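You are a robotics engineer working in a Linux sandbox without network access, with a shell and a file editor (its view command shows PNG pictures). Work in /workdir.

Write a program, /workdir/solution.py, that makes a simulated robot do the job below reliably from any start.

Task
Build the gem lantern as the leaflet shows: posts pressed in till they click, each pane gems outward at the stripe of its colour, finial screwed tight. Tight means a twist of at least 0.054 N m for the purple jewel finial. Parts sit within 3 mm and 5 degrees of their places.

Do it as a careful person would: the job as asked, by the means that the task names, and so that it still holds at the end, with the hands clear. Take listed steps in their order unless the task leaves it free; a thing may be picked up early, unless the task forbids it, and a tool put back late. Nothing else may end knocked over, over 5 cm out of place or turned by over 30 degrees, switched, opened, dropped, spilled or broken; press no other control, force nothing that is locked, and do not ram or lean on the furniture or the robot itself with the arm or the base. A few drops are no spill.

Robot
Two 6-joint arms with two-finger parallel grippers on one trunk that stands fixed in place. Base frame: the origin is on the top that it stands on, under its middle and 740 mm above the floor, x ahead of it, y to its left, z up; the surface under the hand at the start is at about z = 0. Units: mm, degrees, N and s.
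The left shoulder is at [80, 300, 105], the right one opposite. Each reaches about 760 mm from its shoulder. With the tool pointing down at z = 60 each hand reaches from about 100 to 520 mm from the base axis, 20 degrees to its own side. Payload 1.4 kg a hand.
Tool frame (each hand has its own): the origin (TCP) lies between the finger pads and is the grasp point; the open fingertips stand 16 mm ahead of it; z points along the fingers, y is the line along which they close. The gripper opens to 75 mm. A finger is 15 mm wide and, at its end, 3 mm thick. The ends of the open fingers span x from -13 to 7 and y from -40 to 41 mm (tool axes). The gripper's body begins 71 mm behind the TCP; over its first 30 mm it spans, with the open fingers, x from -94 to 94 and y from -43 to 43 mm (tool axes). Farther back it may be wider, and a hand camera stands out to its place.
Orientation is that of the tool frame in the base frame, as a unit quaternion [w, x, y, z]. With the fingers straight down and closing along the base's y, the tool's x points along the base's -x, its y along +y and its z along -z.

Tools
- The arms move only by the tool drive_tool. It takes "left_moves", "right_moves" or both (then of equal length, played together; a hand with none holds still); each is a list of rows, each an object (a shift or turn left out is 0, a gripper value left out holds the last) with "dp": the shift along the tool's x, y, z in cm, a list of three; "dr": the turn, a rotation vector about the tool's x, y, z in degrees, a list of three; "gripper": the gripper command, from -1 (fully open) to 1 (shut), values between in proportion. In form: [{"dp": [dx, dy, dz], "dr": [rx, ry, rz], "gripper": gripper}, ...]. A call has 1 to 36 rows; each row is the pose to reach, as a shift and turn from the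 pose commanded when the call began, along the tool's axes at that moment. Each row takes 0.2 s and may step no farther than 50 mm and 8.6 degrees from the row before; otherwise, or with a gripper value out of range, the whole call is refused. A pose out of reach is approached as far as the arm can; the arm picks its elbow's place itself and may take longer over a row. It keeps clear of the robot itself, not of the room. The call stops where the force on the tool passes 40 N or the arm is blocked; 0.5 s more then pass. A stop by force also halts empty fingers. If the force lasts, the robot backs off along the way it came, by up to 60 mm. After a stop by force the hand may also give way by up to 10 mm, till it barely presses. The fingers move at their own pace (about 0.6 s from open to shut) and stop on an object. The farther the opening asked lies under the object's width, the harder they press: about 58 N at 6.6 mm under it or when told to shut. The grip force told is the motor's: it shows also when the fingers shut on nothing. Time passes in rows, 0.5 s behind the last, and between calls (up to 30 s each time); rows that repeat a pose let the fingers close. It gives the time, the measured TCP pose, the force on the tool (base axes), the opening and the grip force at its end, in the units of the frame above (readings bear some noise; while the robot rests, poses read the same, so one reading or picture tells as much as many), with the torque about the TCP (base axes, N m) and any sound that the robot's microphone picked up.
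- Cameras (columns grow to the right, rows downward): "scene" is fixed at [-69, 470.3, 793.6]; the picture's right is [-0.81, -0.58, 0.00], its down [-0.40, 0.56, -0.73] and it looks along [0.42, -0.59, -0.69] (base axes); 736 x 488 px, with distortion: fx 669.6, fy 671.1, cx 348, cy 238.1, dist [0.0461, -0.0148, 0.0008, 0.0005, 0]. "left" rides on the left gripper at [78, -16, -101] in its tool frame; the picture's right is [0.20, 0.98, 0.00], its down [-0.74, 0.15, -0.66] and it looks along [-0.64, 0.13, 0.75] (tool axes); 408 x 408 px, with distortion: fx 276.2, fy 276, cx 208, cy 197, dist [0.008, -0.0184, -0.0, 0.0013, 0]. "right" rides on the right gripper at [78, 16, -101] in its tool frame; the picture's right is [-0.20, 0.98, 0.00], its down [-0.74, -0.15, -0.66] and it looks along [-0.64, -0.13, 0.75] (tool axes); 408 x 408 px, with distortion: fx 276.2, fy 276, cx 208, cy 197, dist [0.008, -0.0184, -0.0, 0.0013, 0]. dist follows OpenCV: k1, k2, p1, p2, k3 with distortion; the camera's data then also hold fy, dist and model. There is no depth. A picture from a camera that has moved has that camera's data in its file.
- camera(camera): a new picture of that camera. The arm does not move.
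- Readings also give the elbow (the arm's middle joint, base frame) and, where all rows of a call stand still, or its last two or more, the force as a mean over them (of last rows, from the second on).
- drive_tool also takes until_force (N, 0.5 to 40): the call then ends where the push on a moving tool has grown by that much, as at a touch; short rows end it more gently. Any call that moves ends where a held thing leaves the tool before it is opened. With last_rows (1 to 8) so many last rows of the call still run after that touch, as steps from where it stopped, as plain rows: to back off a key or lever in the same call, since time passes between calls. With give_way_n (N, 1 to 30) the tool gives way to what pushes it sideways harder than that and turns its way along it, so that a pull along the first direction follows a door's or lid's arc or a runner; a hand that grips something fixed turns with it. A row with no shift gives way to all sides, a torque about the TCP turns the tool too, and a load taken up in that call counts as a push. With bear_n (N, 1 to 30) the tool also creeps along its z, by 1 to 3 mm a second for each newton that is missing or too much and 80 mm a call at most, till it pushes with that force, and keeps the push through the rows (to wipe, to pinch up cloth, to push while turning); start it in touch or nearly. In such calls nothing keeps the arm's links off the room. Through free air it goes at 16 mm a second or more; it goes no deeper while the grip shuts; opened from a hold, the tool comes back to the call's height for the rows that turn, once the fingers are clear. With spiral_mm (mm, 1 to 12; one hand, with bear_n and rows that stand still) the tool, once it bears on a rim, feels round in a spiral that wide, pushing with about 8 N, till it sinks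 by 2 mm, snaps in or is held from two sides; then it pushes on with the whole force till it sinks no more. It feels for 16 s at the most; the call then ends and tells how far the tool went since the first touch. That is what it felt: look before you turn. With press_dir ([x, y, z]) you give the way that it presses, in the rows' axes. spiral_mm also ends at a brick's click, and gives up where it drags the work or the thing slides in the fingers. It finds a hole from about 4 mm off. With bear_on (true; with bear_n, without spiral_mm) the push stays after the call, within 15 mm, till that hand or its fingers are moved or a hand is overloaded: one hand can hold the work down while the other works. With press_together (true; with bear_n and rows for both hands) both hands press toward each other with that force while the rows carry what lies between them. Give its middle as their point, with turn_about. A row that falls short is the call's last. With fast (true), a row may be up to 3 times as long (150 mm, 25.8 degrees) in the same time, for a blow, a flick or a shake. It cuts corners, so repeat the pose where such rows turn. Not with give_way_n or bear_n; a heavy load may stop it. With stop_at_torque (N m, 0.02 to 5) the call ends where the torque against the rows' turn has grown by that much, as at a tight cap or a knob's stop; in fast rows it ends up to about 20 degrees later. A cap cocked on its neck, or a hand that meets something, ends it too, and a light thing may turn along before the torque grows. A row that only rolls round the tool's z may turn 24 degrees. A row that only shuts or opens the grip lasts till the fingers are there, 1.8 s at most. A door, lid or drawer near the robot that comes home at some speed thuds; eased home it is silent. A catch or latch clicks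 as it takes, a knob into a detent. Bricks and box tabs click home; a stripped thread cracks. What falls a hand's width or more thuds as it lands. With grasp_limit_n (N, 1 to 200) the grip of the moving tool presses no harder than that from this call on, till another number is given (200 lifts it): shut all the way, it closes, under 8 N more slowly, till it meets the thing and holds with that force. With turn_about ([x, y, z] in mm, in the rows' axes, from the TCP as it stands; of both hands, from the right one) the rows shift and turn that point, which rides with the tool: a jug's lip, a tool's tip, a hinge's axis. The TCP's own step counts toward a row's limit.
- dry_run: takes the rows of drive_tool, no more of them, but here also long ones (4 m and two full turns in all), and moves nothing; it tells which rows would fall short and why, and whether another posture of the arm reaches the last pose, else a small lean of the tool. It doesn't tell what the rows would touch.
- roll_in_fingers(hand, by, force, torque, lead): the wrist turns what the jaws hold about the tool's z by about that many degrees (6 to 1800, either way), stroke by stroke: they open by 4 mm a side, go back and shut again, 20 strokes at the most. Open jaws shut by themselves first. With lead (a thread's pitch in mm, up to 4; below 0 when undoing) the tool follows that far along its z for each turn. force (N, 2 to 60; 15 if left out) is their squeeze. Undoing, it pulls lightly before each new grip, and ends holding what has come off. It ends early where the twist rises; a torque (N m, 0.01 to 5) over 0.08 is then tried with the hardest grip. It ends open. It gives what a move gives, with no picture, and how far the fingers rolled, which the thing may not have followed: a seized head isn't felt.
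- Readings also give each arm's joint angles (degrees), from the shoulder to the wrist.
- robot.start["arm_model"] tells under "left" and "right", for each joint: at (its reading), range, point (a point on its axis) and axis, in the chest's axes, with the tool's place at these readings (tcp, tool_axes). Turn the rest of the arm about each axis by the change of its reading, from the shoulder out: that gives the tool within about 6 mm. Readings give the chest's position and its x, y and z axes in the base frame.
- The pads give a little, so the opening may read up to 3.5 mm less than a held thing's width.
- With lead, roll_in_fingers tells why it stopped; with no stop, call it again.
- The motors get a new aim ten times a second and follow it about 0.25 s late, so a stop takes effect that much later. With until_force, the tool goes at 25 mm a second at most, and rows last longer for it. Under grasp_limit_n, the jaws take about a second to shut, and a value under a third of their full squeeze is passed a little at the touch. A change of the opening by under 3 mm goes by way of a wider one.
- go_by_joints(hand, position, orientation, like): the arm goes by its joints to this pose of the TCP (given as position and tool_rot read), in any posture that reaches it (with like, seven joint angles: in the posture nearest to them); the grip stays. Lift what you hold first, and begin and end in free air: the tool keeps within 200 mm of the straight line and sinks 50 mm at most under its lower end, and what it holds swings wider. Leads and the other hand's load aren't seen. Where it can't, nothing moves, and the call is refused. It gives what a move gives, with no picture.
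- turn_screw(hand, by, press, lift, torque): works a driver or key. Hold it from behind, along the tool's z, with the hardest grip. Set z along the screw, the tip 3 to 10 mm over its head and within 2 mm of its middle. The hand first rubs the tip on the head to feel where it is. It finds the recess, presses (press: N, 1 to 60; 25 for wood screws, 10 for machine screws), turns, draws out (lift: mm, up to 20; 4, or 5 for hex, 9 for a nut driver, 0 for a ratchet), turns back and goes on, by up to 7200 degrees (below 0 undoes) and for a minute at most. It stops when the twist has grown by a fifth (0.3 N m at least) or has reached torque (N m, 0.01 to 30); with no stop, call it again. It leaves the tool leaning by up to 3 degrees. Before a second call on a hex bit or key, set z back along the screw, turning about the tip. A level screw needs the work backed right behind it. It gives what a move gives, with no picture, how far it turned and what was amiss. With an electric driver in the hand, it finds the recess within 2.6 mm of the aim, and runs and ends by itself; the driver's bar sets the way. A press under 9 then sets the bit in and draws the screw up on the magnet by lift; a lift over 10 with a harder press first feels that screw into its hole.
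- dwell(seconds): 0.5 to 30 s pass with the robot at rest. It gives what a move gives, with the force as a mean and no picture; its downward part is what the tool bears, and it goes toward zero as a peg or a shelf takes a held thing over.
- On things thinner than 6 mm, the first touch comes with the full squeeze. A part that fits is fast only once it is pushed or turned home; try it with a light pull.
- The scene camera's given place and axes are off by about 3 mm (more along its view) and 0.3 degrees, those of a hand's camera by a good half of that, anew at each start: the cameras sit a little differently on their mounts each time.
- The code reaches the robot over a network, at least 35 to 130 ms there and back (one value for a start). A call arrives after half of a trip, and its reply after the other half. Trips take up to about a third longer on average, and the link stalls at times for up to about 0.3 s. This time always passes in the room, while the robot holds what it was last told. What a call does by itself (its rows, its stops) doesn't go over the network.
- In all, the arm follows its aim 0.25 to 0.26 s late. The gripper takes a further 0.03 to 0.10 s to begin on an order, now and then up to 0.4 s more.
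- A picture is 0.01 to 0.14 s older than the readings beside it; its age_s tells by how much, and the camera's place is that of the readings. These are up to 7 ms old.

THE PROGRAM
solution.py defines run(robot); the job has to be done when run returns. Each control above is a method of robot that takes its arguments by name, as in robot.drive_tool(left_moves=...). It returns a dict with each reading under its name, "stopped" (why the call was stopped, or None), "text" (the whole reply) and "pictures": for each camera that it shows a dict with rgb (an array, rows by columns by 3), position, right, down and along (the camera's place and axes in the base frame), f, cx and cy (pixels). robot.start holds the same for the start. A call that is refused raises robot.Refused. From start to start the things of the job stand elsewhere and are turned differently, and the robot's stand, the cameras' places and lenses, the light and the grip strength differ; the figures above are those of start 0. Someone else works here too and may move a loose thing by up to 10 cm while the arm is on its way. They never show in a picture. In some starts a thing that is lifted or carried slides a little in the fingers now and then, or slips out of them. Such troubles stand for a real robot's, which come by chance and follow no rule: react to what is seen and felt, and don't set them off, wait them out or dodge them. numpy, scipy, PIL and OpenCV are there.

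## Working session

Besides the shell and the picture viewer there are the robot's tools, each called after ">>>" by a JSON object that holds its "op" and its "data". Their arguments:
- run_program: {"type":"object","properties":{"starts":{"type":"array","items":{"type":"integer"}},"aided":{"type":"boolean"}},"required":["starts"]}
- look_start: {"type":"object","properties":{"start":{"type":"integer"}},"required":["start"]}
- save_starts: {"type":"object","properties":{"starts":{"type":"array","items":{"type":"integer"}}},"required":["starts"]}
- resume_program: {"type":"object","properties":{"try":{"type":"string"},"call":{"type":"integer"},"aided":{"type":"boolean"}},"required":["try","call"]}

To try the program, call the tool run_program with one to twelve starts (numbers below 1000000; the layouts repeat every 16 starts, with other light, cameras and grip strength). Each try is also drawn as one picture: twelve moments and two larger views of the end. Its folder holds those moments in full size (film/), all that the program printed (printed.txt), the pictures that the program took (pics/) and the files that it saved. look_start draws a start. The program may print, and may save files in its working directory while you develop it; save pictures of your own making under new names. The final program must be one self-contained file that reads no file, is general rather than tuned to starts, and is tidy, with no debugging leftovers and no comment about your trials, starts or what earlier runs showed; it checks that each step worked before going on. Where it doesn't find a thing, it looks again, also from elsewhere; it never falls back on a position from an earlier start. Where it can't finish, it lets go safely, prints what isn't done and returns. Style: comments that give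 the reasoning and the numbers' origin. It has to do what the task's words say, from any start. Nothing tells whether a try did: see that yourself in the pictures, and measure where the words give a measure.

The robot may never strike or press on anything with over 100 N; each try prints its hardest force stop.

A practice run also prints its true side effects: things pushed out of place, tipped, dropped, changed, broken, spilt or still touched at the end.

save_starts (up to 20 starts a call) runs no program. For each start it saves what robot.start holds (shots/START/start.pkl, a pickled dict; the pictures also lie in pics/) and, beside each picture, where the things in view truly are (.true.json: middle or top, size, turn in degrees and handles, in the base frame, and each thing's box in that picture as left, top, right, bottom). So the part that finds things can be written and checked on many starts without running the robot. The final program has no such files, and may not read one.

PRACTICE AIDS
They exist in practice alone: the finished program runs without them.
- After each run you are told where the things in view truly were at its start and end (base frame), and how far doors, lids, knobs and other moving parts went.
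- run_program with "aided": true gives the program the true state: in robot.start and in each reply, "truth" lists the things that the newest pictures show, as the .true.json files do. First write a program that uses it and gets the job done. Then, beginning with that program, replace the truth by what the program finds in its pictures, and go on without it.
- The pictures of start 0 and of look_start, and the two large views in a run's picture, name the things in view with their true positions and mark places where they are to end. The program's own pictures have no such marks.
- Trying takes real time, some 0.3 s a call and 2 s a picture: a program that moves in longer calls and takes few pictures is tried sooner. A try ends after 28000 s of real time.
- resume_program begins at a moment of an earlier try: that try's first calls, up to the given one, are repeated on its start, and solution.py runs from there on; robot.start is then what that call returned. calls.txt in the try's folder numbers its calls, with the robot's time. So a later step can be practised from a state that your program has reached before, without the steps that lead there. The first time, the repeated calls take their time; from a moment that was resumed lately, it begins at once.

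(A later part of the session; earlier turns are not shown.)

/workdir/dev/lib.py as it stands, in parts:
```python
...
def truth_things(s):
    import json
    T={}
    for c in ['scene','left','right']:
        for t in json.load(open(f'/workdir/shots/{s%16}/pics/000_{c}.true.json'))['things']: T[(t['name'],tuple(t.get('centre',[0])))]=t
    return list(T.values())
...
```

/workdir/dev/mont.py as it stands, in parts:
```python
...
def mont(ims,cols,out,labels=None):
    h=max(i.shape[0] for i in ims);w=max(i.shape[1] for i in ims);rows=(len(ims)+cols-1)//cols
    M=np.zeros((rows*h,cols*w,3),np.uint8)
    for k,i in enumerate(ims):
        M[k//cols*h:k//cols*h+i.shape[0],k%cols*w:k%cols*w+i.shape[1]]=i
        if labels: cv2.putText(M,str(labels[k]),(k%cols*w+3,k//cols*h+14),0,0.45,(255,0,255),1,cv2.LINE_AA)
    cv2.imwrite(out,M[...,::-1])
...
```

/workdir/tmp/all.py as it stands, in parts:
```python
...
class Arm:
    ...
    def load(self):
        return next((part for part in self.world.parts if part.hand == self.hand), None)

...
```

```bash
cd /workdir; cat src/30_vision.py src/40_world.py
```

```text
# ---------------------------------------------------------------- pictures

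class Picture:
    """One picture with its lens."""

    def __init__(self, camera, data):
        self.camera = camera
        self.rgb = np.asarray(data["rgb"])
        self.size = np.array(self.rgb.shape[1::-1])
        self.focal = np.array([data["f"], data.get("fy", data["f"])])
        self.centre = np.array([data["cx"], data["cy"]])
        self.lens = np.array(data.get("dist", np.zeros(5)), float)
        u, _, vt = np.linalg.svd(np.array([data["right"], data["down"], data["along"]]).T)
        self.told = shift(data["position"])
        self.told[:3, :3] = u @ vt
        self.smooth = cv2.GaussianBlur(self.rgb.astype(np.float32), (0, 0), 0.7)
        self.tone = log_colour(self.smooth)

    def pixel(self, points):
        """Where points given in the camera's frame appear."""
        xy = points[..., :2] / np.maximum(points[..., 2:], 1.0)
        x, y = xy[..., 0], xy[..., 1]
        k1, k2, p1, p2, k3 = self.lens
        r2 = np.minimum(x * x + y * y, 2.0)
        radial = 1 + r2 * (k1 + r2 * (k2 + r2 * k3))
        xy2 = np.clip(2 * x * y, -2, 2)
        skew = np.stack([p1 * xy2 + p2 * (r2 + np.minimum(2 * x * x, 4)),
                         p2 * xy2 + p1 * (r2 + np.minimum(2 * y * y, 4))], -1)
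        return self.centre + self.focal * (xy * radial[..., None] + skew)

    def rays(self, pixels):
        """Directions in the camera's frame, scaled to a depth of 1."""
        pixels = np.asarray(pixels, float).reshape(-1, 2)
        rays = np.c_[(pixels - self.centre) / self.focal, np.ones(len(pixels))]
        for _ in range(3):
            rays[:, :2] += (pixels - self.pixel(rays)) / self.focal
        return rays

    def holds(self, pixels, margin=3):
        return ((pixels >= margin) & (pixels <= self.size - 1 - margin)).all(-1)


def sample(image, pixels):
    """Image values at a 2-D array of pixel positions."""
    return cv2.remap(image, pixels.astype(np.float32), None, cv2.INTER_LINEAR,
                     borderMode=cv2.BORDER_REPLICATE)


def cast(scene, eye, rays):
    """What each ray meets first in a list of (shape, pose): distance, body, solid, face, paint."""
    depth = np.full(len(rays), np.inf)
    met = np.full((len(rays), 4), -1)
    met[:, 3] = PAINTS.index("room")
    length2 = (rays**2).sum(1)
    for body, (shape, pose) in enumerate(scene):
        origin, local = (eye - at(pose)) @ pose[:3, :3], rays @ pose[:3, :3]
        for number, solid in enumerate(shape.solids):
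            toward = solid.middle - origin
            near = np.flatnonzero(toward @ toward - (local @ toward)**2 / length2 < solid.radius**2)
            if not len(near):
                continue
            rate = local[near] @ solid.planes[:, :3].T + 1e-12
            reach = -(solid.planes[:, :3] @ origin + solid.planes[:, 3]) / rate
            entries = np.where(rate < 0, reach, -np.inf)
            entry = entries.max(1)
            hit = ((entry < np.where(rate > 0, reach, np.inf).min(1)) & (entry > 0)
                   & (entry < depth[near]))
            depth[near[hit]] = entry[hit]
            met[near[hit]] = (body, number, 0, solid.paint)
            met[near[hit], 2] = entries.argmax(1)[hit]
    return depth, met


class Edges:
    """The edges that one body of a scene should show, and the steps in the picture near them."""

    MISS = 0.08  # weight of "this edge does not show" against a clear step's weight of 1

    def __init__(self, picture, camera, scene, body):
        shape, pose = scene[body]
        self.picture = picture
        sight = carry(inv(pose), at(camera)) - shape.point
        first, second = (sight * shape.first).sum(1) > 0, (sight * shape.second).sum(1) > 0
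        sharp = (shape.first * shape.second).sum(1) < 0.85
        to_camera = inv(camera) @ pose
        local = carry(to_camera, shape.point)
        pixel = picture.pixel(local)
        along = picture.pixel(carry(to_camera, shape.point + shape.along)) - pixel
        stride = np.ceil(3.5 / np.maximum(norm(along) * shape.spacing, 0.05)).astype(int)
        keep = np.flatnonzero(((first != second) | (first & sharp)) & (local[:, 2] > 25)
                              & picture.holds(pixel) & (shape.rank % stride == stride // 2))
        across = unit(along[keep]) @ np.array([[0, 1], [-1, 0]])
        sides = np.vstack([pixel[keep] - 1.3 * across, pixel[keep] + 1.3 * across, pixel[keep]])
        depth, met = cast(scene, at(camera), picture.rays(sides) @ camera[:3, :3].T)
        before, after, _ = np.split(met, 3)
        own = [(side[:, 0] == body) & (side[:, 1] == shape.solid[keep]) for side in (before, after)]
        robot = PAINTS.index("robot")
        shows = ((own[0] | own[1]) & (before != after).any(1)
                 & (np.split(depth, 3)[2] > local[keep, 2] - 0.6)
                 & (before[:, 3] != robot) & (after[:, 3] != robot))
        keep = keep[shows]
        self.count = len(keep)
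        self.pixel, self.across = pixel[keep], across[shows]
        self.change = PAINT_TONE[after[shows, 3]] - PAINT_TONE[before[shows, 3]]
        self.clear = norm(self.change) > 0.5
        # Pixels across the edge for each mm of shift and each degree of turn about the middle.
        points = carry(pose, shape.point[keep])
        push = np.stack([((picture.pixel(carry(inv(camera), points + 0.1 * axis)) - self.pixel)
                          * self.across).sum(1) / 0.1 for axis in np.eye(3)], 1)
        self.centre = carry(pose, shape.middle)
        self.rate = np.c_[push, np.radians(np.cross(points - self.centre, push))]
        # Points of one edge share its error of about 0.3 px and 0.15 mm, so each counts for less.
        mates = np.bincount(shape.line[keep], minlength=1)[shape.line[keep]]
        self.variance = 0.3**2 + (0.3**2 + (0.15 * norm(push))**2) * (1 + mates) / 2
        self.vote = np.where(self.clear, 1.0, 0.6) / np.sqrt(1 + mates / 4)
        self.offset = self.strength = None

    def search(self, span):
        """Finds the best steps in colour within span pixels to both sides of each point."""
        steps = np.arange(-span - 2, span + 2.01, 0.5)
        line = self.pixel[:, None] + steps[None, :, None] * self.across[:, None]
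        aside = (self.across @ np.array([[0, 1], [-1, 0]]))[:, None]
        colours = sum(sample(self.picture.smooth, line + k * aside) for k in (-1.2, 0, 1.2)) / 3
        slope = norm(colours[:, 4:-2] - colours[:, 2:-4])
        tone = log_colour(colours)
        change = (tone[:, 6:] - tone[:, :-6])[:, 1:-1]
        agree = np.maximum((unit(change) * unit(self.change)[:, None]).sum(2), 0)
        wanted = np.minimum(0.45 * norm(self.change), 0.5)[:, None] + 1e-6
        strength = np.where(self.clear[:, None], np.minimum(norm(change) / wanted, 1) * agree**2,
                            np.clip(norm(change) / 0.15 - 0.2, 0, 0.8))
        low, peak, high = slope[:, :-2], slope[:, 1:-1], slope[:, 2:]
        strength *= (peak > low) & (peak >= high) & self.picture.holds(line[:, 4:-4], 1)
        offset = steps[4:-4] + 0.25 * (high - low) / np.maximum(2 * peak - low - high, 1e-3)
        best = np.argsort(-strength, axis=1)[:, :3 + int(span / 6)]
        self.strength = np.take_along_axis(strength, best, 1)
        self.offset = np.clip(np.take_along_axis(offset, best, 1), -99, 99)

    def _kernel(self, moves, blur):
        miss = self.offset - (moves @ self.rate.T)[..., None]
        return self.strength * np.exp(-0.5 * np.minimum((miss / blur)**2, 40))

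    def score(self, moves, blur):
        return np.log1p(self._kernel(moves, blur).max(-1) / self.MISS) @ self.vote

    def share(self, move):
        """The part of the edges that the picture shows where this move puts them."""
        found = self._kernel(move, 0.9).max(-1) > 0.2
        return float(found @ self.vote / self.vote.sum())

    def evidence(self, move, blur):
        """Normal equations for the move, each step weighted by how near this move comes to it."""
        kernel = self._kernel(move, blur)
        weight = kernel / (self.MISS + kernel.sum(1, keepdims=True)) / self.variance[:, None]
        weight /= max(1.0, blur)**2
        return (self.rate.T * weight.sum(1)) @ self.rate, self.rate.T @ (weight * self.offset).sum(1)

    def best_move(self, mean, spread, wide):
        """The most likely move under a normal prior. A wide search starts from many draws."""
        stiffness = np.linalg.inv(spread + 1e-8 * np.eye(6))
        starts, blurs = [np.zeros(6)], [1.2, 0.8, 0.6, 0.6]
        if wide:
            doubt = np.sqrt(((self.rate @ spread) * self.rate).sum(1))
            self.search(int(np.clip(3 * np.percentile(doubt, 80), 5, 70)))
            blur = np.clip(np.median(doubt) / 3.5, 1.2, 6)
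            draws = np.random.default_rng(0).multivariate_normal(mean, 1.3 * spread, 900,
                                                                 check_valid="ignore")
            scores = np.hstack([self.score(some, blur) for some in np.split(draws, 9)])
            starts += list(draws[np.argsort(-scores)[:12]])
            blurs = list(np.geomspace(blur, 0.6, 9))
        else:
            self.search(5)
        moves = []
        for move in starts:
            for blur in blurs:
                information, pull = self.evidence(move, blur)
                move = np.linalg.solve(information + stiffness, pull + stiffness @ mean)
            moves.append(move)
        return max(moves, key=lambda move: self.score(move, 0.9)
                   - 0.5 * (move - mean) @ stiffness @ (move - mean))


# ---------------------------------------------------------------- what is where

class Part:
    """A loose piece. Its pose is kept in the board's frame, or in the tool's while it is held."""

    def __init__(self, name, kind, shape):
        self.name, self.kind, self.shape = name, kind, shape
        self.anchor = None
        self.hand = None
        self.built = False


class World:
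    """A Kalman filter over the errors of arms and cameras and over the places of the parts.

    The readings are some degrees off, mostly by constant joint offsets. Every picture that shows
    the board refines these errors; parts are then measured in the same picture.
    """

    # Standard deviations: mm and degrees for poses, degrees for joints.
    PRIORS = {"foot": [25, 25, 8, 0.8, 0.8, 0.5], "offset": [0.5, 1, 1.5, 4, 2, 3],
              "sag": [0, 0.3, 0.5, 0.5, 0.6, 0], "play": [0.1, 0.04, 0.04, 0.08, 0.08, 0.08],
              "mount": [1.2, 1.2, 2.5, 0.25, 0.25, 0.25]}
    SCENE_PRIOR = [6, 6, 8, 0.5, 0.5, 0.5]

    def __init__(self, robot):
        self.robot = robot
        self.stand = np.eye(4)  # the robot's base frame in the board's frame
        self.plinth = Part("plinth", "plinth", PLINTH)
        self.candle = Part("candle", "candle", CANDLE)
        self.posts = [Part(f"post {k + 1}", "post", POST) for k in range(4)]
        self.panes = {c: Part(c + " pane", "pane", pane_shape(c)) for c in STRIPE_YAW}
        self.roof = Part("roof", "roof", ROOF)
        self.finial = Part("finial", "finial", FINIAL)
        self.leaflet = Part("leaflet", "leaflet", LEAFLET)
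        self.parts = [self.plinth, self.candle, *self.posts, *self.panes.values(), self.roof,
                      self.finial, self.leaflet]
        names = ["scene", *itertools.product(HANDS, self.PRIORS), *self.parts]
        self.slot = {name: np.arange(6 * k, 6 * k + 6) for k, name in enumerate(names)}
        self.state = np.zeros(6 * len(names))
        self.spread = np.zeros((len(self.state),) * 2)
        self.told, self.joints, self.width, self.mount = {}, {}, {}, {}
        self.reply = None
        self.hear(robot.start)
        self._reset("scene", self.SCENE_PRIOR)
        for hand in HANDS:
            self.mount[hand] = inv(self.told[hand]) @ Picture(hand, robot.start["pictures"][hand]).told
            for name, sigma in self.PRIORS.items():
                self._reset((hand, name), sigma)
            # However far the hand is turned from its reading, its tip is only millimetres off.
            rates = self._rates(lambda state, hand=hand: self.tool(hand, state),
                                self._arm_slots(hand), at(self.told[hand]))[:3]
            gain = self.spread @ rates.T
            self.spread -= gain @ np.linalg.solve(rates @ gain + 9.0**2 * np.eye(3), gain.T)

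    def hear(self, reply):
        """Takes in the readings of a reply."""
        self.reply = reply
        for hand in HANDS:
            w, x, y, z = reply[hand + "_tool_rot"]
            self.told[hand] = shift(reply[hand + "_position"])
            self.told[hand][:3, :3] = Rotation.from_quat([x, y, z, w]).as_matrix()
            self.joints[hand] = np.delete(np.array(reply[hand + "_joint angles"], float), 2)
            self._refine_joints(hand, self.told[hand])
            self.width[hand] = reply[hand + "_width"]
        return reply

    def _refine_joints(self, hand, told):
        # Joint readings are rounded to 0.1 degrees (0.7 mm at the hand); poses are finer.
        joints = inverse(hand, told)
        if np.abs(joints - self.joints[hand]).max() < 2:
            self.joints[hand] = joints

    def _reset(self, name, sigma):
        slot = self.slot[name]
        self.state[slot] = self.spread[slot, :] = self.spread[:, slot] = 0
        self.loosen(name, sigma)

    def loosen(self, name, sigma):
        """Admits that something may have changed by about this much."""
        self.spread[self.slot[name], self.slot[name]] += np.square(sigma)

    def moved(self, hand, strained=False):
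        """Joint play is new after each move; links also bend while the hand presses."""
        self._reset((hand, "play"), np.array(self.PRIORS["play"]) * (4 if strained else 1))
        self.loosen((hand, "offset"), [0.01] * 6)

    def _arm_slots(self, hand):
        return np.hstack([self.slot[hand, name] for name in self.PRIORS])

    def _joint_error(self, hand, joints, state):
        offset, sag, play = (state[self.slot[hand, name]] for name in ("offset", "sag", "play"))
        lean = np.zeros(np.shape(joints))
        lean[..., 1:4] = np.cumsum(joints[..., 1:4], -1)
        lean[..., 4] = joints[..., 4] - 90
        return offset + play + sag * np.sin(np.radians(lean))

    def _foot(self, hand, state):
        return self.stand @ pivot(ARM_FOOT * [1, SIDE[hand], 0], nudge(state[self.slot[hand, "foot"]]))

    def links(self, hand, joints=None, state=None):
        """True link frames at these joint readings."""
        state = self.state if state is None else state
        joints = self.joints[hand] if joints is None else np.asarray(joints, float)
        foot = self._foot(hand, state)
        return [foot @ frame
                for frame in link_frames(hand, joints + self._joint_error(hand, joints, state))]

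    def tool(self, hand, state=None):
        return self.links(hand, None, state)[-1]

    def joints_for(self, hand, tool):
        """The joint readings at which the tool truly stands at a pose (or a stack of them)."""
        true = inverse(hand, inv(self._foot(hand, self.state)) @ tool)
        first = true - self._joint_error(hand, true, self.state)
        return true - self._joint_error(hand, first, self.state)

    def camera(self, picture, state=None):
        state = self.state if state is None else state
        if picture.camera == "scene":
            return self.stand @ picture.told @ nudge(state[self.slot["scene"]])
        hand = picture.camera
        return self.tool(hand, state) @ self.mount[hand] @ nudge(state[self.slot[hand, "mount"]])

    def pose(self, part, state=None):
        state = self.state if state is None else state
        own = nudge(state[self.slot[part]])
        if part.hand:
            return self.tool(part.hand, state) @ own @ part.anchor
        return pivot(at(part.anchor), own) @ part.anchor

    def grasp(self, part):
        """The tool's pose in the frame of the part that it holds."""
        return inv(self.pose(part)) @ self.tool(part.hand)

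    def put(self, part, pose, sigma):
        """Believes a part to rest at a pose; sigma is along and about the board's axes."""
        part.anchor, part.hand = pose, None
        self._reset(part, sigma)

    def attach(self, part, hand, grasp, sigma):
        """Believes a part to be held; sigma is along and about the tool's axes."""
        part.anchor, part.hand = inv(grasp), hand
        self._reset(part, sigma)

    def forget(self, part):
        self.put(part, None, [0] * 6)

    def known(self):
        return [part for part in self.parts if part.anchor is not None]

    def _rates(self, pose_at, slots, centre):
        """How a pose moves (mm at the centre, degrees) for each unit of the state."""
        rates = np.zeros((6, len(self.state)))
        back = inv(pose_at(self.state))
        for index in slots:
            if self.spread[index, index] > 0:
                state = self.state.copy()
                state[index] += 0.01
                change = pose_at(state) @ back
                rates[:3, index] = (carry(change, centre) - centre) / 0.01
                rates[3:, index] = np.degrees(change[[2, 0, 1], [1, 2, 0]]) / 0.01
        return rates

    def scene(self, camera):
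        """Shapes and poses of the board, the known parts, and the robot as it may hide them."""
        scene = [(BOARD, np.eye(4))] + [(part.shape, self.pose(part)) for part in self.known()]
        for hand in HANDS:
            frames = self.links(hand)
            scene += [(FINGER_MASK[side], frames[-1] @ shift(0, side * self.width[hand] / 2, 0))
                      for side in (-1, 1)] + [(PALM_MASK, frames[-1])]
            scene += list(zip(LINK_MASKS[:2] if hand == camera else LINK_MASKS, frames))
            if hand != camera:
                scene.append((WRIST_MASK, frames[-1]))
        return scene

    def measure(self, picture, part=None, least=0.55):
        """Matches a part (or the board) to a picture.

        Returns the share of its expected edges that were found, or None if too few are in view.
        The estimate changes only where that share is at least `least`.
        """
        body = 0 if part is None else 1 + self.known().index(part)
        slots = [self.slot["scene"] if picture.camera == "scene" else self._arm_slots(picture.camera)]
        if part is not None:
            slots += [self.slot[part]] + ([self._arm_slots(part.hand)] if part.hand else [])
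        prior = self.state.copy()
        for step in range(4):
            camera = self.camera(picture)
            edges = Edges(picture, camera, self.scene(picture.camera), body)
            if edges.count < 12:
                self.state = prior
                return None

            def seen(state, camera=camera):
                pose = np.eye(4) if part is None else self.pose(part, state)
                return camera @ inv(self.camera(picture, state)) @ pose

            rates = self._rates(seen, np.unique(np.hstack(slots)), edges.centre)
            spread = rates @ self.spread @ rates.T
            mean = rates @ (prior - self.state)
            move = edges.best_move(mean, spread, wide=step == 0)
            information, pull = edges.evidence(move, 0.6)
            gain = self.spread @ rates.T @ np.linalg.inv(np.eye(6) + information @ spread)
            self.state = prior + gain @ (pull - information @ mean)
            if np.abs(edges.rate @ move).max() < 1.0:
                break
        share = edges.share(move)
        if share >= least:
            self.spread = self.spread - gain @ information @ rates @ self.spread
            self.spread = (self.spread + self.spread.T) / 2
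        else:
            self.state = prior
        return share

    def snap(self, camera):
        """A new picture."""
        picture = Picture(camera, self.robot.camera(camera=camera)["pictures"][camera])
        if camera == "scene":
            self.loosen("scene", [0.2, 0.2, 0.2, 0.01, 0.01, 0.01])
        else:
            self._refine_joints(camera, picture.told @ inv(self.mount[camera]))
        return picture

    def look(self, camera, *parts):
        """Takes a picture, measures the board and these parts in it; returns the parts' shares."""
        picture = self.snap(camera)
        self.measure(picture, self.plinth)
        self.measure(picture)
        return [self.measure(picture, part) for part in parts]
```

```bash
cd /workdir; cat src/50_room.py src/60_arm.py src/70_find.py; cat dev/lib.py dev/mont.py
```

```text
# ---------------------------------------------------------------- keeping clear

FULL_OPEN = 75.0
PAD = 8.0  # the pads bear this far ahead of the TCP, halfway to the fingertips


def hold(point, yaw, pitch):
    """Tool poses with the pads at a point: yawed, and leaning forward from straight down."""
    return shift(point) @ yawed(yaw) @ about(1, 180.0 - np.asarray(pitch)) @ shift(0, 0, -PAD)


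def hand_balls(hand, width):
    """The gripper, wrist and camera as rows of x, y, z and radius in the tool's frame."""
    corners = finger_corners(1)[1::4]
    balls = []
    for z in (16, 10, 3, -5, -14, -23, -32, -42, -52, -62, -71):
        back, thick = (np.interp(-z, -corners[:, 2], corners[:, k]) for k in (0, 1))
        xs = np.linspace(back, 7, int((7 - back) / 9) + 2)
        outline = [(x, thick) for x in xs] + [(x, y) for x in (back, 7) for y in (0, thick / 2)]
        balls += [(x, side * (width / 2 + y), z, 0) for x, y in outline for side in (-1, 1)]
    balls += [(x, y, -80, 14) for x in np.linspace(-84, -3, 5) for y in (-32, -11, 11, 32)]
    balls += [(-44, 0, z, r) for z, r in ((-110, 40), (-140, 34), (-170, 40))]
    balls += [(x, -SIDE[hand] * (x + 44) / 8, -112, 8) for x in range(-10, 75, 12)]
    balls += [(86, -SIDE[hand] * 18, -111, 21)]
    return np.array(balls, float)


def outline_balls(shape):
    """A held part as points along its edges."""
    points = np.vstack([shape.corners, shape.point[shape.rank % 4 == 3]])
    points = np.unique(points.round(), axis=0)
    points = points[np.unique((points / 5).round(), axis=0, return_index=True)[1]]
    return np.c_[points, np.zeros(len(points))]


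POST_BOX = block((-9, 9), (-9, 9), (0, POST_HEIGHT), "black")
ARM_BASE = lathe(8, [(48, 0), (48, 145)], "robot")
HEAD_POLE = [lathe(8, [(60, 0), (60, 75)], "robot"), block((-90, 25), (-25, 25), (0, 600), "robot")]
# Household things stand beyond the board's left end; the arms stay above them.
CLUTTER = block((-170, 380), (430, 680), (0, 110), "room")


class Obstacles:
    """What one hand must not touch, as the world is believed to be now."""

    def __init__(self, world, hand, ignore=()):
        self.world, self.hand = world, hand
        solids = [(solid, np.eye(4)) for solid in [*BOARD.solids, CLUTTER]]
        solids += [(solid, world.stand) for solid in HEAD_POLE]
        solids += [(ARM_BASE, world.stand @ shift(ARM_FOOT * [1, side, 0])) for side in (-1, 1)]
        for part in world.known():
            if part not in ignore and part.hand != hand:
                own = {"post": [POST_BOX], "plinth": PLINTH.solids[:1]}.get(part.kind, part.shape.solids)
                solids += [(solid, world.pose(part)) for solid in own]
        frames = world.links(OTHER[hand])
        for shape, pose in [*zip(LINK_MASKS[1:], frames[1:]), (WRIST_MASK, frames[-1]),
                            (PALM_MASK, frames[-1]), (PALM_MASK, frames[-1] @ shift(0, 0, 65))]:
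            solids += [(solid, pose) for solid in shape.solids]
        self.solids = []
        for solid, pose in solids:
            corners = carry(pose, solid.corners)
            self.solids.append((solid.planes @ inv(pose), corners.min(0), corners.max(0)))

    def gap(self, poses, balls, enough=40.0):
        """For each pose, the least distance from these balls to anything (up to `enough`)."""
        points, radii = carry(poses, balls[:, :3]), balls[:, 3]
        gaps = np.minimum((points[..., 2] - radii).min(1), enough)
        low, high = (points - radii[:, None]).min(1), (points + radii[:, None]).max(1)
        for planes, box_low, box_high in self.solids:
            near = np.maximum(box_low - high, low - box_high).max(1) < gaps
            if near.any():
                distance = (points[near] @ planes[:, :3].T + planes[:, 3]).max(2) - radii
                gaps[near] = np.minimum(gaps[near], distance.min(1))
        return gaps

    def hand_gap(self, joints, width):
        """For each row of joint angles, the hand's least distance to things and to its own arm."""
        frames = self.world.links(self.hand, joints)
        balls = hand_balls(self.hand, width)
        wrist_motor = np.array([[-42, 0, WRIST_LINK, 42.0], [0, 0, 0, 45]])
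        gaps = np.minimum(self.gap(frames[-1], balls), self.gap(frames[3], wrist_motor))
        for frame, length, girth in ((frames[1], UPPER_ARM, 38), (frames[2], FOREARM - 60, 40)):
            local = carry(inv(frame) @ frames[-1], balls[:, :3])
            local[..., 2] -= np.clip(local[..., 2], 0, length)
            gaps = np.minimum(gaps, (norm(local) - balls[:, 3]).min(1) - girth)
        return gaps


# ---------------------------------------------------------------- moving an arm

class Stuck(Exception):
    """A step could not be done."""


# N m per degree, from pressing a fingertip on the plinth: a stiff shoulder and a soft wrist.
JOINT_STIFFNESS = np.radians([400, 400, 400, 10, 10, 10])
PARKED = np.array([-15.0, -40, 95, 70, 90, 0])  # hand high and drawn back, out of the cameras' way


def eased(count):
    """Fractions of the way for `count` rows that start and end slowly."""
    return (1 - np.cos(np.linspace(0, np.pi, count + 1)[1:])) / 2


class Arm:
    """Moves one hand to true poses, by way of the errors that the world has learned."""

    def __init__(self, world, hand):
        self.world, self.hand = world, hand
        self.aim = world.told[hand]  # the commanded pose, from which rows count
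        self.heard = ""

    def pose(self):
        return self.world.tool(self.hand)

    def width(self):
        return self.world.width[self.hand]

    def load(self):
        return next((part for part in self.world.parts if part.hand == self.hand), None)

    def force(self):
        reply = self.world.reply
        force = reply.get(self.hand + "_mean force", reply[self.hand + "_contact_force"])
        return self.world.stand[:3, :3] @ force

    def drive(self, aims, width=None, touching=False, **options):
        """Sends commanded poses as rows; returns why it was stopped, if it was.

        In free air the command is taken to be where the hand came to rest, so that the next move
        also makes up for what friction held back. While touching, the two differ on purpose.
        """
        self.heard = ""
        stopped = None
        for first in range(0, len(aims), 36):
            steps = inv(self.aim) @ np.array(aims[first:first + 36])
            rows = [{"dp": (at(step) / 10).tolist(), "dr": rotvec(step).tolist()} for step in steps]
            if width is not None:
                rows[0]["gripper"] = float(np.clip(1 - 2 * width / FULL_OPEN, -1, 1))
            reply = self.world.hear(self.world.robot.drive_tool(**{self.hand + "_moves": rows}, **options))
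            self.heard += reply["text"].lower()
            stopped = reply["stopped"]
            self.aim = self.aim @ steps[-1]
            if stopped:
                break
        self.world.moved(self.hand, touching)
        if stopped or not touching:
            self.aim = self.world.told[self.hand]
        return stopped

    def grip(self, width, squeeze=None, touching=False, rows=3):
        options = {} if squeeze is None else {"grasp_limit_n": squeeze}
        self.drive([self.aim] * rows, width, touching, **options)

    def aim_for(self, pose, force=(0, 0, 0), point=None, torque=(0, 0, 0)):
        """The command that puts the tool at a true pose while it exerts a force at a point."""
        joints = self.world.joints_for(self.hand, pose)
        if joint_room(joints) < -1:
            raise Stuck(f"the {self.hand} hand can't reach {at(pose).round()}")
        frames = self.world.links(self.hand, joints)
        point = at(pose) if point is None else point
        mirror = -SIDE[self.hand]
        axes = ((2, mirror), (1, 1), (1, 1), (1, 1), (0, mirror), (2, mirror))
        effort = [sign * frame[:3, axis] @ (np.cross(point - at(frame), force) / 1000 + torque)
                  for frame, (axis, sign) in zip(frames, axes)]
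        return forward(self.hand, joints + effort / JOINT_STIFFNESS)

    def rows_to(self, goal, step, start=None):
        """Commands along a straight line, about `step` mm a row at the most."""
        start = self.aim if start is None else start
        way, spin = at(goal) - at(start), rotvec(goal @ inv(start))
        count = int(max(norm(way) / step, norm(spin) / 7.5) * np.pi / 2) + 1
        return [shift(way * t) @ pivot(at(start), turn(spin * t)) @ start for t in eased(count)]

    def line(self, pose, step=18.0, width=None, touching=False, **options):
        """Moves straight to a pose and rests there for two rows, for a steady picture and force."""
        rows = self.rows_to(self.aim_for(pose), step)
        return self.drive(rows + rows[-1:] * 2, width, touching, **options)

    def settle(self, pose, point=(0, 0, 0), within=0.35):
        """Repeats a move in free air until friction leaves a point of the tool close enough."""
        for _ in range(4):
            self.line(pose)
            if norm(carry(self.pose(), point) - carry(pose, point)) < within:
                break

    def route(self, goal, width):
        """The first of some ever higher ways through joint space that keeps clear."""
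        start = self.world.joints[self.hand]
        obstacles = Obstacles(self.world, self.hand)
        part = self.load()

        def gaps(path):
            gap = obstacles.hand_gap(path, width)
            if part:
                poses = self.world.links(self.hand, path)[-1] @ inv(self.world.grasp(part))
                gap = np.minimum(gap, obstacles.gap(poses, outline_balls(part.shape)))
            return gap

        def raised(joints, by):
            return np.clip(joints - by * np.array([0, 0.8, 0.1, 0.6, 0, 0]), *(JOINT_RANGE + [3, -3]).T)

        ends = gaps(np.array([start, goal]))
        options = [[]]
        for by in (5, 10, 16, 24, 34):
            options += [[raised((start + goal) / 2, by)], [raised(start, by), raised(goal, by)]]
        options += [[raised(start, by), np.r_[start[0], PARKED[1:]], np.r_[goal[0], PARKED[1:]],
                     raised(goal, by)] for by in (0, 12)]
        best = None
        for vias in options:
            corners = np.array([start, *vias, goal])
            run = np.r_[0, np.cumsum(norm(np.diff(corners, axis=0) * [7, 7, 6, 4, 3, 2.5]) + 1e-6)]
            along = np.linspace(0, run[-1], int(run[-1] / 9) + 3)
            path = np.stack([np.interp(along, run, column) for column in corners.T], 1)
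            # 20 mm all along, except that the way has to begin and end as near to things as it does.
            wanted = np.minimum(20, np.minimum(ends[0] - 2 + along / 12,
                                               ends[1] - 2 + along[::-1] / 12))
            gap = gaps(path)
            spare = (gap - wanted).min()
            if best is None or spare > best[0]:
                best = spare, path, gap.min()
            if spare >= 0:
                break
        if best[2] < min(3, ends.min() - 2):
            raise Stuck(f"the {self.hand} hand finds no clear way")
        return best[1]

    def travel(self, goal, width=None):
        """Goes through free air to a true pose or to joint angles."""
        if np.ndim(goal) == 2:
            goal = inverse(self.hand, self.aim_for(goal))
        path = self.route(goal, max(self.width(), width or 0))
        poses = forward(self.hand, path)
        steps = inv(poses[:-1]) @ poses[1:]
        rows = np.r_[0, np.cumsum(np.max([norm(at(steps)) / 32, norm(rotvec(steps)) / 7,
                                          np.abs(np.diff(path, axis=0)).max(1) / 10], 0) + 1e-6)]
        speeds = np.r_[0.3, 0.65, np.ones(max(int(rows[-1]) - 1, 0)), 0.7, 0.4, 0.15]
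        marks = np.cumsum(speeds) / speeds.sum() * rows[-1]
        aims = list(forward(self.hand, np.stack([np.interp(marks, rows, c) for c in path.T], 1)))
        return self.drive(aims + aims[-1:] * 2, width)

    def park(self):
        if np.abs(self.world.joints[self.hand] - PARKED).max() > 3:
            self.travel(PARKED)


# ---------------------------------------------------------------- finding things

def top_view(picture, camera, xs, ys, height):
    """The picture's log colours on a level plane, and where the picture covers that plane."""
    points = np.stack(np.broadcast_arrays(xs[:, None], ys[None, :], float(height)), -1)
    local = carry(inv(camera), points)
    pixels = picture.pixel(local)
    return sample(picture.tone, pixels), picture.holds(pixels) & (local[..., 2] > 30), points


def plinth_in(picture, camera):
    """The plinth's pose in the camera's parent frame, from the pattern of its four stripes."""
    cell = 3.0
    xs, ys = np.arange(-300, 700, cell), np.arange(-700, 700, cell)
    tone, covered, _ = top_view(picture, camera, xs, ys, PLINTH_TOP)
    hue = tone[..., 1:] - cv2.blur(tone[..., 1:], (61, 61)) / 2
    maps = {}
    for colour in STRIPE_YAW:
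        own = PAINT_TONE[PAINTS.index(colour), 1:] - [0.04, 0.1]
        likeness = np.clip(hue @ own / (own @ own) * 2 - 0.5, 0, 1) * (unit(hue) @ unit(own) > 0.85)
        maps[colour] = (likeness * covered).astype(np.float32)
    grid = np.stack(np.meshgrid(*[np.arange(-30, 31) * cell] * 2, indexing="ij"), -1)
    best = (0.0, None)
    for yaw in range(0, 360, 6):
        total = 0
        for colour, side in STRIPE_YAW.items():
            u, v = np.moveaxis(np.abs(grid @ yawed(yaw + side)[:2, :2] - [57, 0]), -1, 0)
            stripe, around = (u < 7) & (v < 30), (u < 16) & (v < 42)
            kernel = stripe / stripe.sum() - (around & ~stripe) / (around & ~stripe).sum()
            total = total + np.maximum(cv2.filter2D(maps[colour], -1, kernel), 0)
        i, j = np.unravel_index(total.argmax(), total.shape)
        if total[i, j] > best[0]:
            best = total[i, j], shift(xs[i], ys[j], PLINTH_TOP) @ yawed(yaw)
    return best[1] if best[0] > 1.3 else None


import glob,pickle,sys
exec(compile(''.join(open(f).read() for f in sorted(glob.glob('/workdir/src/*.py'))).replace('self.count = len(keep)','self.count = len(keep); self.kept = keep'),'/workdir/tmp/all.py','exec'))
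open('/workdir/tmp/all.py','w').write(''.join(open(f).read() for f in sorted(glob.glob('/workdir/src/*.py'))))
from mont import mont,up
np.set_printoptions(precision=2,suppress=True,linewidth=170)
def overlay(pic,cam,scene,s=3,box=None,gamma=.7,bodies=None):
    im=up(pic.rgb,s,None,gamma).copy()
    for b,(sh,_) in enumerate(scene):
        if PAINTS[sh.solids[0].paint]=='robot' or (bodies is not None and b not in bodies): continue
        e=Edges(pic,cam,scene,b)
        if not e.count: continue
        e.search(5);ok=e._kernel(np.zeros(6),0.9).max(-1)>.2
        for p,o in zip(e.pixel,ok):
            cv2.circle(im,tuple(np.round(((p+.5)*s-.5)*8).astype(int).tolist()),max(6,int(2.5*s)),(0,255,255) if o else (255,0,0),-1,cv2.LINE_AA,3)
    if box is not None:
        box=[int(max(0,b*s)) for b in box];im=im[box[1]:box[3],box[0]:box[2]]
    return im[::-1,::-1].copy() if pic.camera!='scene' else im
def fit_rel(pic,cam,scene,body,sig,movecam):
    "independent fit; moves the camera (movecam) or the body"
    sh,pose=scene[body];c=carry(pose,sh.middle)
    if movecam:
        J=np.eye(6);d=c-at(cam);J[:3,3:]=np.radians(np.cross(np.eye(3),d).T);S=J@np.diag(np.square(sig))@J.T
    else: S=np.diag(np.square(sig))*1.
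    tot=np.zeros(6);sc=list(scene)
    for it in range(4):
        e=Edges(pic,cam,sc,body)
        if e.count<8: return None,0,None
        m=e.best_move(-tot,S,it==0);tot+=m
        M=shift(m[:3])@pivot(e.centre,turn(m[3:]))
        if movecam: cam=inv(M)@cam
        else: sc[body]=(sh,M@sc[body][1])
    return (cam if movecam else sc[body][1]),e.share(m),e
MOUNT0={h:np.array([[SIDE[h]*0.2034,-0.7385,-0.6428,77.6],[0.9791,SIDE[h]*0.1534,SIDE[h]*0.1335,-SIDE[h]*16.2],[0,-0.6565,0.7543,-100.6],[0,0,0,1]]) for h in HANDS}
def truth_things(s):
    import json
    T={}
    for c in ['scene','left','right']:
        for t in json.load(open(f'/workdir/shots/{s%16}/pics/000_{c}.true.json'))['things']: T[(t['name'],tuple(t.get('centre',[0])))]=t
    return list(T.values())
def static_scene(s):
    O=[t for t in truth_things(s) if 'plinth' in t['name']][0]['centre'];B=shift(O[0],O[1],0)
    sc=[(BOARD,B)]+[(POST,B@shift(RACK_X,y,RACK_TOP)) for y in RACK_Y]
    sc+=[(pane_shape(c),B@shift(HOLDER_X,y,BOARD_TOP)@yawed(180)@about(1,2.)) for c,y in zip(('blue','yellow','green','red'),HOLDER_Y)]
    for t in truth_things(s):
        for k,sh,h in (('candle',CANDLE,57),('roof',ROOF,62),('finial',FINIAL,32)):
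            if k in t['name']: sc.append((sh,shift(t['centre'])@yawed(t['yaw'])@shift(0,0,-h/2)))
    return sc
def own_mask(h,cam,w=75):
    T=cam@inv(MOUNT0[h]);return [(FINGER_MASK[s],T@shift(0,s*w/2,0)) for s in(-1,1)]+[(PALM_MASK,T)]
def edge_report(views,body,R=3.5,minn=15,filt=None):
    "views: (pic,cam,scene); prints for each model edge where the pictures put it"
    acc={}
    for p,cam,sc in views:
        b=body(sc) if callable(body) else body
        if b is None: continue
        sh,pose=sc[b];e=Edges(p,cam,sc,b)
        if not e.count: continue
        e.search(8)
        for i,k in enumerate(e.kept): acc.setdefault(sh.line[k],[]).append((e.rate[i,:3]@pose[:3,:3],e.offset[i],e.strength[i]))
    for ln in sorted(acc):
        v=acc[ln]
        if len(v)<minn: continue
        mid=sh.point[sh.line==ln].mean(0);d=sh.along[ln]
        if filt and not filt(sh.solid[ln],mid,d): continue
        A,O,S=map(np.array,zip(*v));a=unit(np.cross(d,np.eye(3)[np.argmin(abs(d))]));b=np.cross(d,a)
        g=np.arange(-R,R+.01,.2);G=np.array([x*a+y*b for x in g for y in g])
        sc=np.array([np.log1p((S*np.exp(-.5*((O-(A@m)[:,None])/.6)**2)).max(1)/.08).mean() for m in G])-0.01*norm(G)**2
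        m=G[sc.argmax()];w=np.linalg.eigvalsh(unit(A).T@unit(A)/len(A))
        print(sh.solid[ln],'mid',mid.round(1),'dir',d.round(1),'->',(mid+m).round(1),'n',len(v),'sc %.1f cond %.2f'%(sc.max(),w[1]**.5))
import sys,pickle,numpy as np,cv2
def mont(ims,cols,out,labels=None):
    h=max(i.shape[0] for i in ims);w=max(i.shape[1] for i in ims);rows=(len(ims)+cols-1)//cols
    M=np.zeros((rows*h,cols*w,3),np.uint8)
    for k,i in enumerate(ims):
        M[k//cols*h:k//cols*h+i.shape[0],k%cols*w:k%cols*w+i.shape[1]]=i
        if labels: cv2.putText(M,str(labels[k]),(k%cols*w+3,k//cols*h+14),0,0.45,(255,0,255),1,cv2.LINE_AA)
    cv2.imwrite(out,M[...,::-1])
def up(im,s,box=None,gamma=1,flip=False):
    if box: im=im[box[1]:box[3],box[0]:box[2]]
    im=cv2.resize(im,None,fx=s,fy=s,interpolation=cv2.INTER_CUBIC)
    if gamma!=1: im=(255*(im/255.)**gamma).astype(np.uint8)
    return im[::-1,::-1].copy() if flip else im
```

View /workdir/start0/pics/000_scene.png

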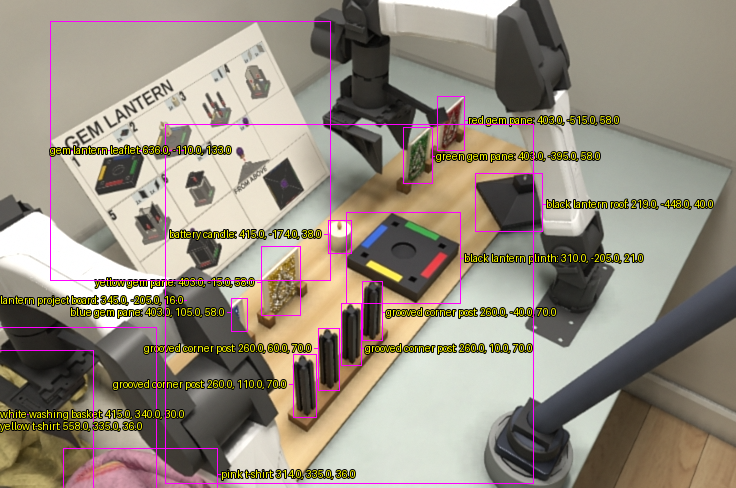

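```bash
cd /workdir; cat > dev/t8.py <<'E'
from lib import *
ims=[]
for s in range(16):
    st=pickle.load(open(f'/workdir/shots/{s}/start.pkl','rb'))
    ims.append(cv2.resize(np.asarray(st['pictures']['scene']['rgb']),(480,320)))
    O=[t for t in truth_things(s) if 'plinth' in t['name']][0]['centre']
    print(s,O,[ (t['name'][:12],t['centre'],t.get('size'),t.get('yaw')) for t in truth_things(s) if any(k in t['name'] for k in('candle','roof','finial'))])
mont(ims,4,'/workdir/tmp/a.png',list(range(16)))
print(st.keys())
for t in truth_things(0): print(t)
E
cd dev; python t8.py; cat ../solution.py; cat ../runs/005_start1/calls.txt | head -30
```

```text
0 [310.0, -205.0, 21.0] [('battery cand', [415.0, -174.0, 38.0], [38.0, 38.0, 57.0], 106.0), ('black lanter', [219.0, -448.0, 40.0], [120.0, 120.0, 62.0], -41.0)]
1 [310.0, -205.0, 21.0] [('battery cand', [426.0, -183.0, 38.0], [38.0, 38.0, 57.0], 34.0), ('black lanter', [164.0, -487.0, 37.0], [120.0, 120.0, 62.0], -64.0), ('purple jewel', [307.0, -572.0, 25.0], [26.0, 26.0, 32.0], 126.0)]
2 [310.0, -205.0, 21.0] [('battery cand', [421.0, -270.0, 38.0], [38.0, 38.0, 57.0], 31.0), ('black lanter', [302.0, -390.0, 40.0], [120.0, 120.0, 62.0], -81.0), ('purple jewel', [301.0, -552.0, 25.0], [26.0, 26.0, 32.0], -172.0)]
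3 [310.0, -105.0, 21.0] [('battery cand', [198.0, -141.0, 33.0], [38.0, 38.0, 57.0], -179.0), ('black lanter', [194.0, -317.0, 38.0], [120.0, 120.0, 62.0], -13.0), ('purple jewel', [259.0, -582.0, 13.0], [26.0, 26.0, 32.0], 2.0)]
4 [310.0, 95.0, 21.0] [('battery cand', [334.0, -20.0, 38.0], [38.0, 38.0, 57.0], -102.0), ('black lanter', [285.0, -150.0, 40.0], [120.0, 120.0, 62.0], -90.0), ('purple jewel', [230.0, -269.0, 25.0], [26.0, 26.0, 32.0], 161.0)]
5 [310.0, 45.0, 21.0] [('battery cand', [300.0, -109.0, 38.0], [38.0, 38.0, 57.0], 178.0), ('black lanter', [277.0, -227.0, 40.0], [120.0, 120.0, 62.0], 93.0), ('purple jewel', [314.0, -338.0, 25.0], [26.0, 26.0, 32.0], -116.0)]
6 [260.0, 145.0, 21.0] [('battery cand', [406.0, -172.0, 38.0], [38.0, 38.0, 57.0], 97.0), ('black lanter', [243.0, -51.0, 40.0], [120.0, 120.0, 62.0], -107.0), ('purple jewel', [243.0, -247.0, 25.0], [26.0, 26.0, 32.0], -46.0)]
7 [310.0, -205.0, 21.0] [('battery cand', [252.0, -677.0, 29.0], [38.0, 38.0, 57.0], 60.0), ('black lanter', [196.0, -509.0, 38.0], [120.0, 120.0, 62.0], -156.0), ('purple jewel', [311.0, -569.0, 25.0], [26.0, 26.0, 32.0], 45.0)]
8 [310.0, -205.0, 21.0] [('battery cand', [417.0, -162.0, 38.0], [38.0, 38.0, 57.0], -175.0), ('black lanter', [189.0, -377.0, 38.0], [120.0, 120.0, 62.0], 100.0), ('purple jewel', [189.0, -584.0, 16.0], [26.0, 26.0, 32.0], -33.0)]
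9 [310.0, -205.0, 21.0] [('battery cand', [468.0, -86.0, 38.0], [38.0, 38.0, 57.0], 178.0), ('black lanter', [233.0, -427.0, 40.0], [120.0, 120.0, 62.0], 45.0)]
10 [310.0, -205.0, 21.0] [('battery cand', [438.0, -303.0, 38.0], [38.0, 38.0, 57.0], 157.0), ('black lanter', [198.0, -379.0, 38.0], [120.0, 120.0, 62.0], -163.0), ('purple jewel', [292.0, -683.0, 13.0], [26.0, 26.0, 32.0], -7.0)]
11 [310.0, -205.0, 21.0] [('battery cand', [169.0, -528.0, 19.0], [38.0, 38.0, 57.0], 93.0), ('black lanter', [499.0, -504.0, 38.0], [120.0, 120.0, 62.0], 162.0), ('purple jewel', [293.0, -595.0, 25.0], [26.0, 26.0, 32.0], -132.0)]
12 [310.0, 45.0, 21.0] [('battery cand', [227.0, 153.0, 38.0], [38.0, 38.0, 57.0], -175.0), ('black lanter', [260.0, -177.0, 40.0], [120.0, 120.0, 62.0], -79.0), ('purple jewel', [310.0, -366.0, 16.0], [26.0, 26.0, 32.0], -127.0)]
13 [310.0, -55.0, 21.0] [('battery cand', [234.0, -187.0, 38.0], [38.0, 38.0, 57.0], 142.0), ('black lanter', [239.0, -346.0, 40.0], [120.0, 120.0, 62.0], 17.0)]
14 [310.0, -105.0, 21.0] [('battery cand', [89.0, -108.0, 29.0], [38.0, 38.0, 57.0], 103.0), ('black lanter', [196.0, -378.0, 38.0], [120.0, 120.0, 62.0], 91.0), ('purple jewel', [369.0, -458.0, 25.0], [26.0, 26.0, 32.0], 124.0)]
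15 [310.0, -205.0, 21.0] [('battery cand', [424.0, -312.0, 38.0], [38.0, 38.0, 57.0], -104.0), ('black lanter', [187.0, -483.0, 38.0], [120.0, 120.0, 62.0], 29.0), ('purple jewel', [284.0, -618.0, 16.0], [26.0, 26.0, 32.0], 165.0)]
dict_keys(['stopped', 'text', 'time_s', 'left_position', 'left_tool_rot', 'left_contact_force', 'left_ft_torque', 'left_width', 'left_gripper_force', 'left_joint angles', 'left_elbow', 'right_position', 'right_tool_rot', 'right_contact_force', 'right_ft_torque', 'right_width', 'right_gripper_force', 'right_joint angles', 'right_elbow', 'chest position', 'chest axes', 'pictures', 'arm_model'])
{'name': 'battery candle', 'centre': [415.0, -174.0, 38.0], 'size': [38.0, 38.0, 57.0], 'yaw': 106.0, 'tilt': 0, 'foot_top_z': [9.0, 66.0], 'box': [346, 53, 425, 123]}
{'name': 'blue gem pane', 'centre': [403.0, 105.0, 58.0], 'size': [79.0, 4.0, 98.0], 'yaw': -90.0, 'tilt': 2, 'foot_top_z': [9.0, 107.0]}
{'name': 'yellow gem pane', 'centre': [403.0, -15.0, 58.0], 'size': [79.0, 4.0, 98.0], 'yaw': -90.0, 'tilt': 2, 'foot_top_z': [9.0, 107.0]}
{'name': 'green gem pane', 'centre': [403.0, -395.0, 58.0], 'size': [79.0, 4.0, 98.0], 'yaw': -90.0, 'tilt': 2, 'foot_top_z': [9.0, 107.0], 'box': [-8, 111, 139, 197]}
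{'name': 'red gem pane', 'centre': [403.0, -515.0, 58.0], 'size': [79.0, 4.0, 98.0], 'yaw': -90.0, 'tilt': 2, 'foot_top_z': [9.0, 107.0], 'box': [-8, 143, 3, 155]}
{'name': 'black lantern roof', 'centre': [219.0, -448.0, 40.0], 'size': [120.0, 120.0, 62.0], 'yaw': -41.0, 'tilt': 0, 'foot_top_z': [9.0, 71.0]}
{'name': 'grooved corner post', 'centre': [260.0, 110.0, 70.0], 'size': [18.0, 18.0, 112.0], 'yaw': -90.0, 'tilt': 0, 'foot_top_z': [14.0, 126.0]}
{'name': 'grooved corner post', 'centre': [260.0, 60.0, 70.0], 'size': [18.0, 18.0, 112.0], 'yaw': -90.0, 'tilt': 0, 'foot_top_z': [14.0, 126.0]}
{'name': 'grooved corner post', 'centre': [260.0, 10.0, 70.0], 'size': [18.0, 18.0, 112.0], 'yaw': -90.0, 'tilt': 0, 'foot_top_z': [14.0, 126.0]}
{'name': 'grooved corner post', 'centre': [260.0, -40.0, 70.0], 'size': [18.0, 18.0, 112.0], 'yaw': -90.0, 'tilt': 0, 'foot_top_z': [14.0, 126.0]}
{'name': 'white washing basket', 'centre': [415.0, 340.0, 30.0], 'size': [220.0, 500.0, 60.0], 'yaw': -90.0, 'tilt': 0, 'foot_top_z': [0.0, 60.0]}
{'name': 'pink t-shirt', 'centre': [314.0, 335.0, 36.0], 'corners': [[179.0, 343.0, 6.0], [319.0, 245.0, 23.0], [410.0, 350.0, 48.0], [294.0, 429.0, 12.0]], 'top_z': 102.0, 'own_corners': [[307.0, 399.0, 5.0], [294.0, 367.0, 6.0], [333.0, 257.0, 5.0], [282.0, 413.0, 6.0]], 'lies_open': 0.2, 'neck': [346.0, 394.0, 37.0]}
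{'name': 'black lantern plinth', 'centre': [310.0, -205.0, 21.0], 'size': [132.0, 132.0, 24.0], 'yaw': -90.0, 'tilt': 0, 'foot_top_z': [9.0, 33.0], 'box': [234, -19, 424, 60]}
{'name': 'lantern project board', 'centre': [345.0, -205.0, 16.0], 'size': [800.0, 260.0, 31.0], 'yaw': -90.0, 'tilt': 0, 'foot_top_z': [0.0, 31.0], 'box': [-8, -16, 425, 202]}
{'name': 'yellow t-shirt', 'centre': [558.0, 335.0, 36.0], 'corners': [[423.0, 343.0, 6.0], [563.0, 245.0, 23.0], [654.0, 350.0, 48.0], [538.0, 429.0, 12.0]], 'top_z': 102.0, 'own_corners': [[551.0, 399.0, 5.0], [538.0, 367.0, 6.0], [577.0, 257.0, 5.0], [526.0, 413.0, 6.0]], 'lies_open': 0.2, 'neck': [590.0, 394.0, 37.0]}
{'name': 'gem lantern leaflet', 'centre': [636.0, -110.0, 133.0], 'size': [420.0, 193.0, 265.0], 'yaw': -89.0, 'tilt': 0, 'foot_top_z': [0.0, 265.0], 'box': [212, 184, 425, 413]}
import sys; sys.path.insert(0,'/workdir/dev')
from ex import *
def run(robot):
    sys.stdout=open('out.txt','w',1)
    a=A(robot,'right');rec=[]
    T=pose(orient(0,10),[330,-240,130])
    a.last=robot.go_by_joints(hand='right',position=[330,-240,130],orientation=quat(T[:3,:3]));a.cmd=T
    def st(p,tag,**kw):
        a.line(pose(T[:3,:3],p),step=kw.pop('step',3),g=1,hold=3,**kw);a.show(tag);rec.append((a.cmd.copy(),{k:v for k,v in a.last.items() if k!='pictures'}));a.pic(tag)
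    st([335,-235,70],'above',step=15)
    for z in (55,50,45,40,35,30,40,50,60): st([335,-235,z],'z%d'%z)
    st([335,-235,40],'until',until_force=4);print(a.last['text'])
    a.rows([a.cmd]*3);a.show('hold')
    st([335,-235,70],'up',step=10)
    st([335,-235,52],'near',step=10)
    a.rows([a.cmd]*10,bear_n=15);a.show('bear');print(a.last['text']);a.cmd=a.T()
    st([335,-235,70],'up',step=10)
    st([335,-290,70],'side',step=10);st([335,-290,35],'side',step=10)
    for y in (-275,-268,-261,-254,-247,-290): st([335,y,35],'y%d'%y)
    st([335,-290,120],'up',step=10)
    pickle.dump(rec,open('rec.pkl','wb'));a.save()
1 1.1 s go_by_joints
2 3.2 s drive_tool
3 3.3 s camera
4 5.6 s drive_tool
5 5.7 s camera
6 7.2 s drive_tool
7 7.2 s camera
8 8.8 s drive_tool
9 8.8 s camera
10 10.4 s drive_tool
11 10.4 s camera
12 12.0 s drive_tool
13 12.1 s camera
14 13.1 s drive_tool
15 13.2 s camera
16 15.1 s drive_tool
17 15.2 s camera
18 17.1 s drive_tool
19 17.2 s camera
20 19.1 s drive_tool
21 19.2 s camera
22 20.4 s drive_tool
23 20.5 s camera
24 21.6 s drive_tool
25 23.4 s drive_tool
26 23.4 s camera
27 25.0 s drive_tool
28 25.0 s camera
29 27.6 s drive_tool
30 29.4 s drive_tool
```

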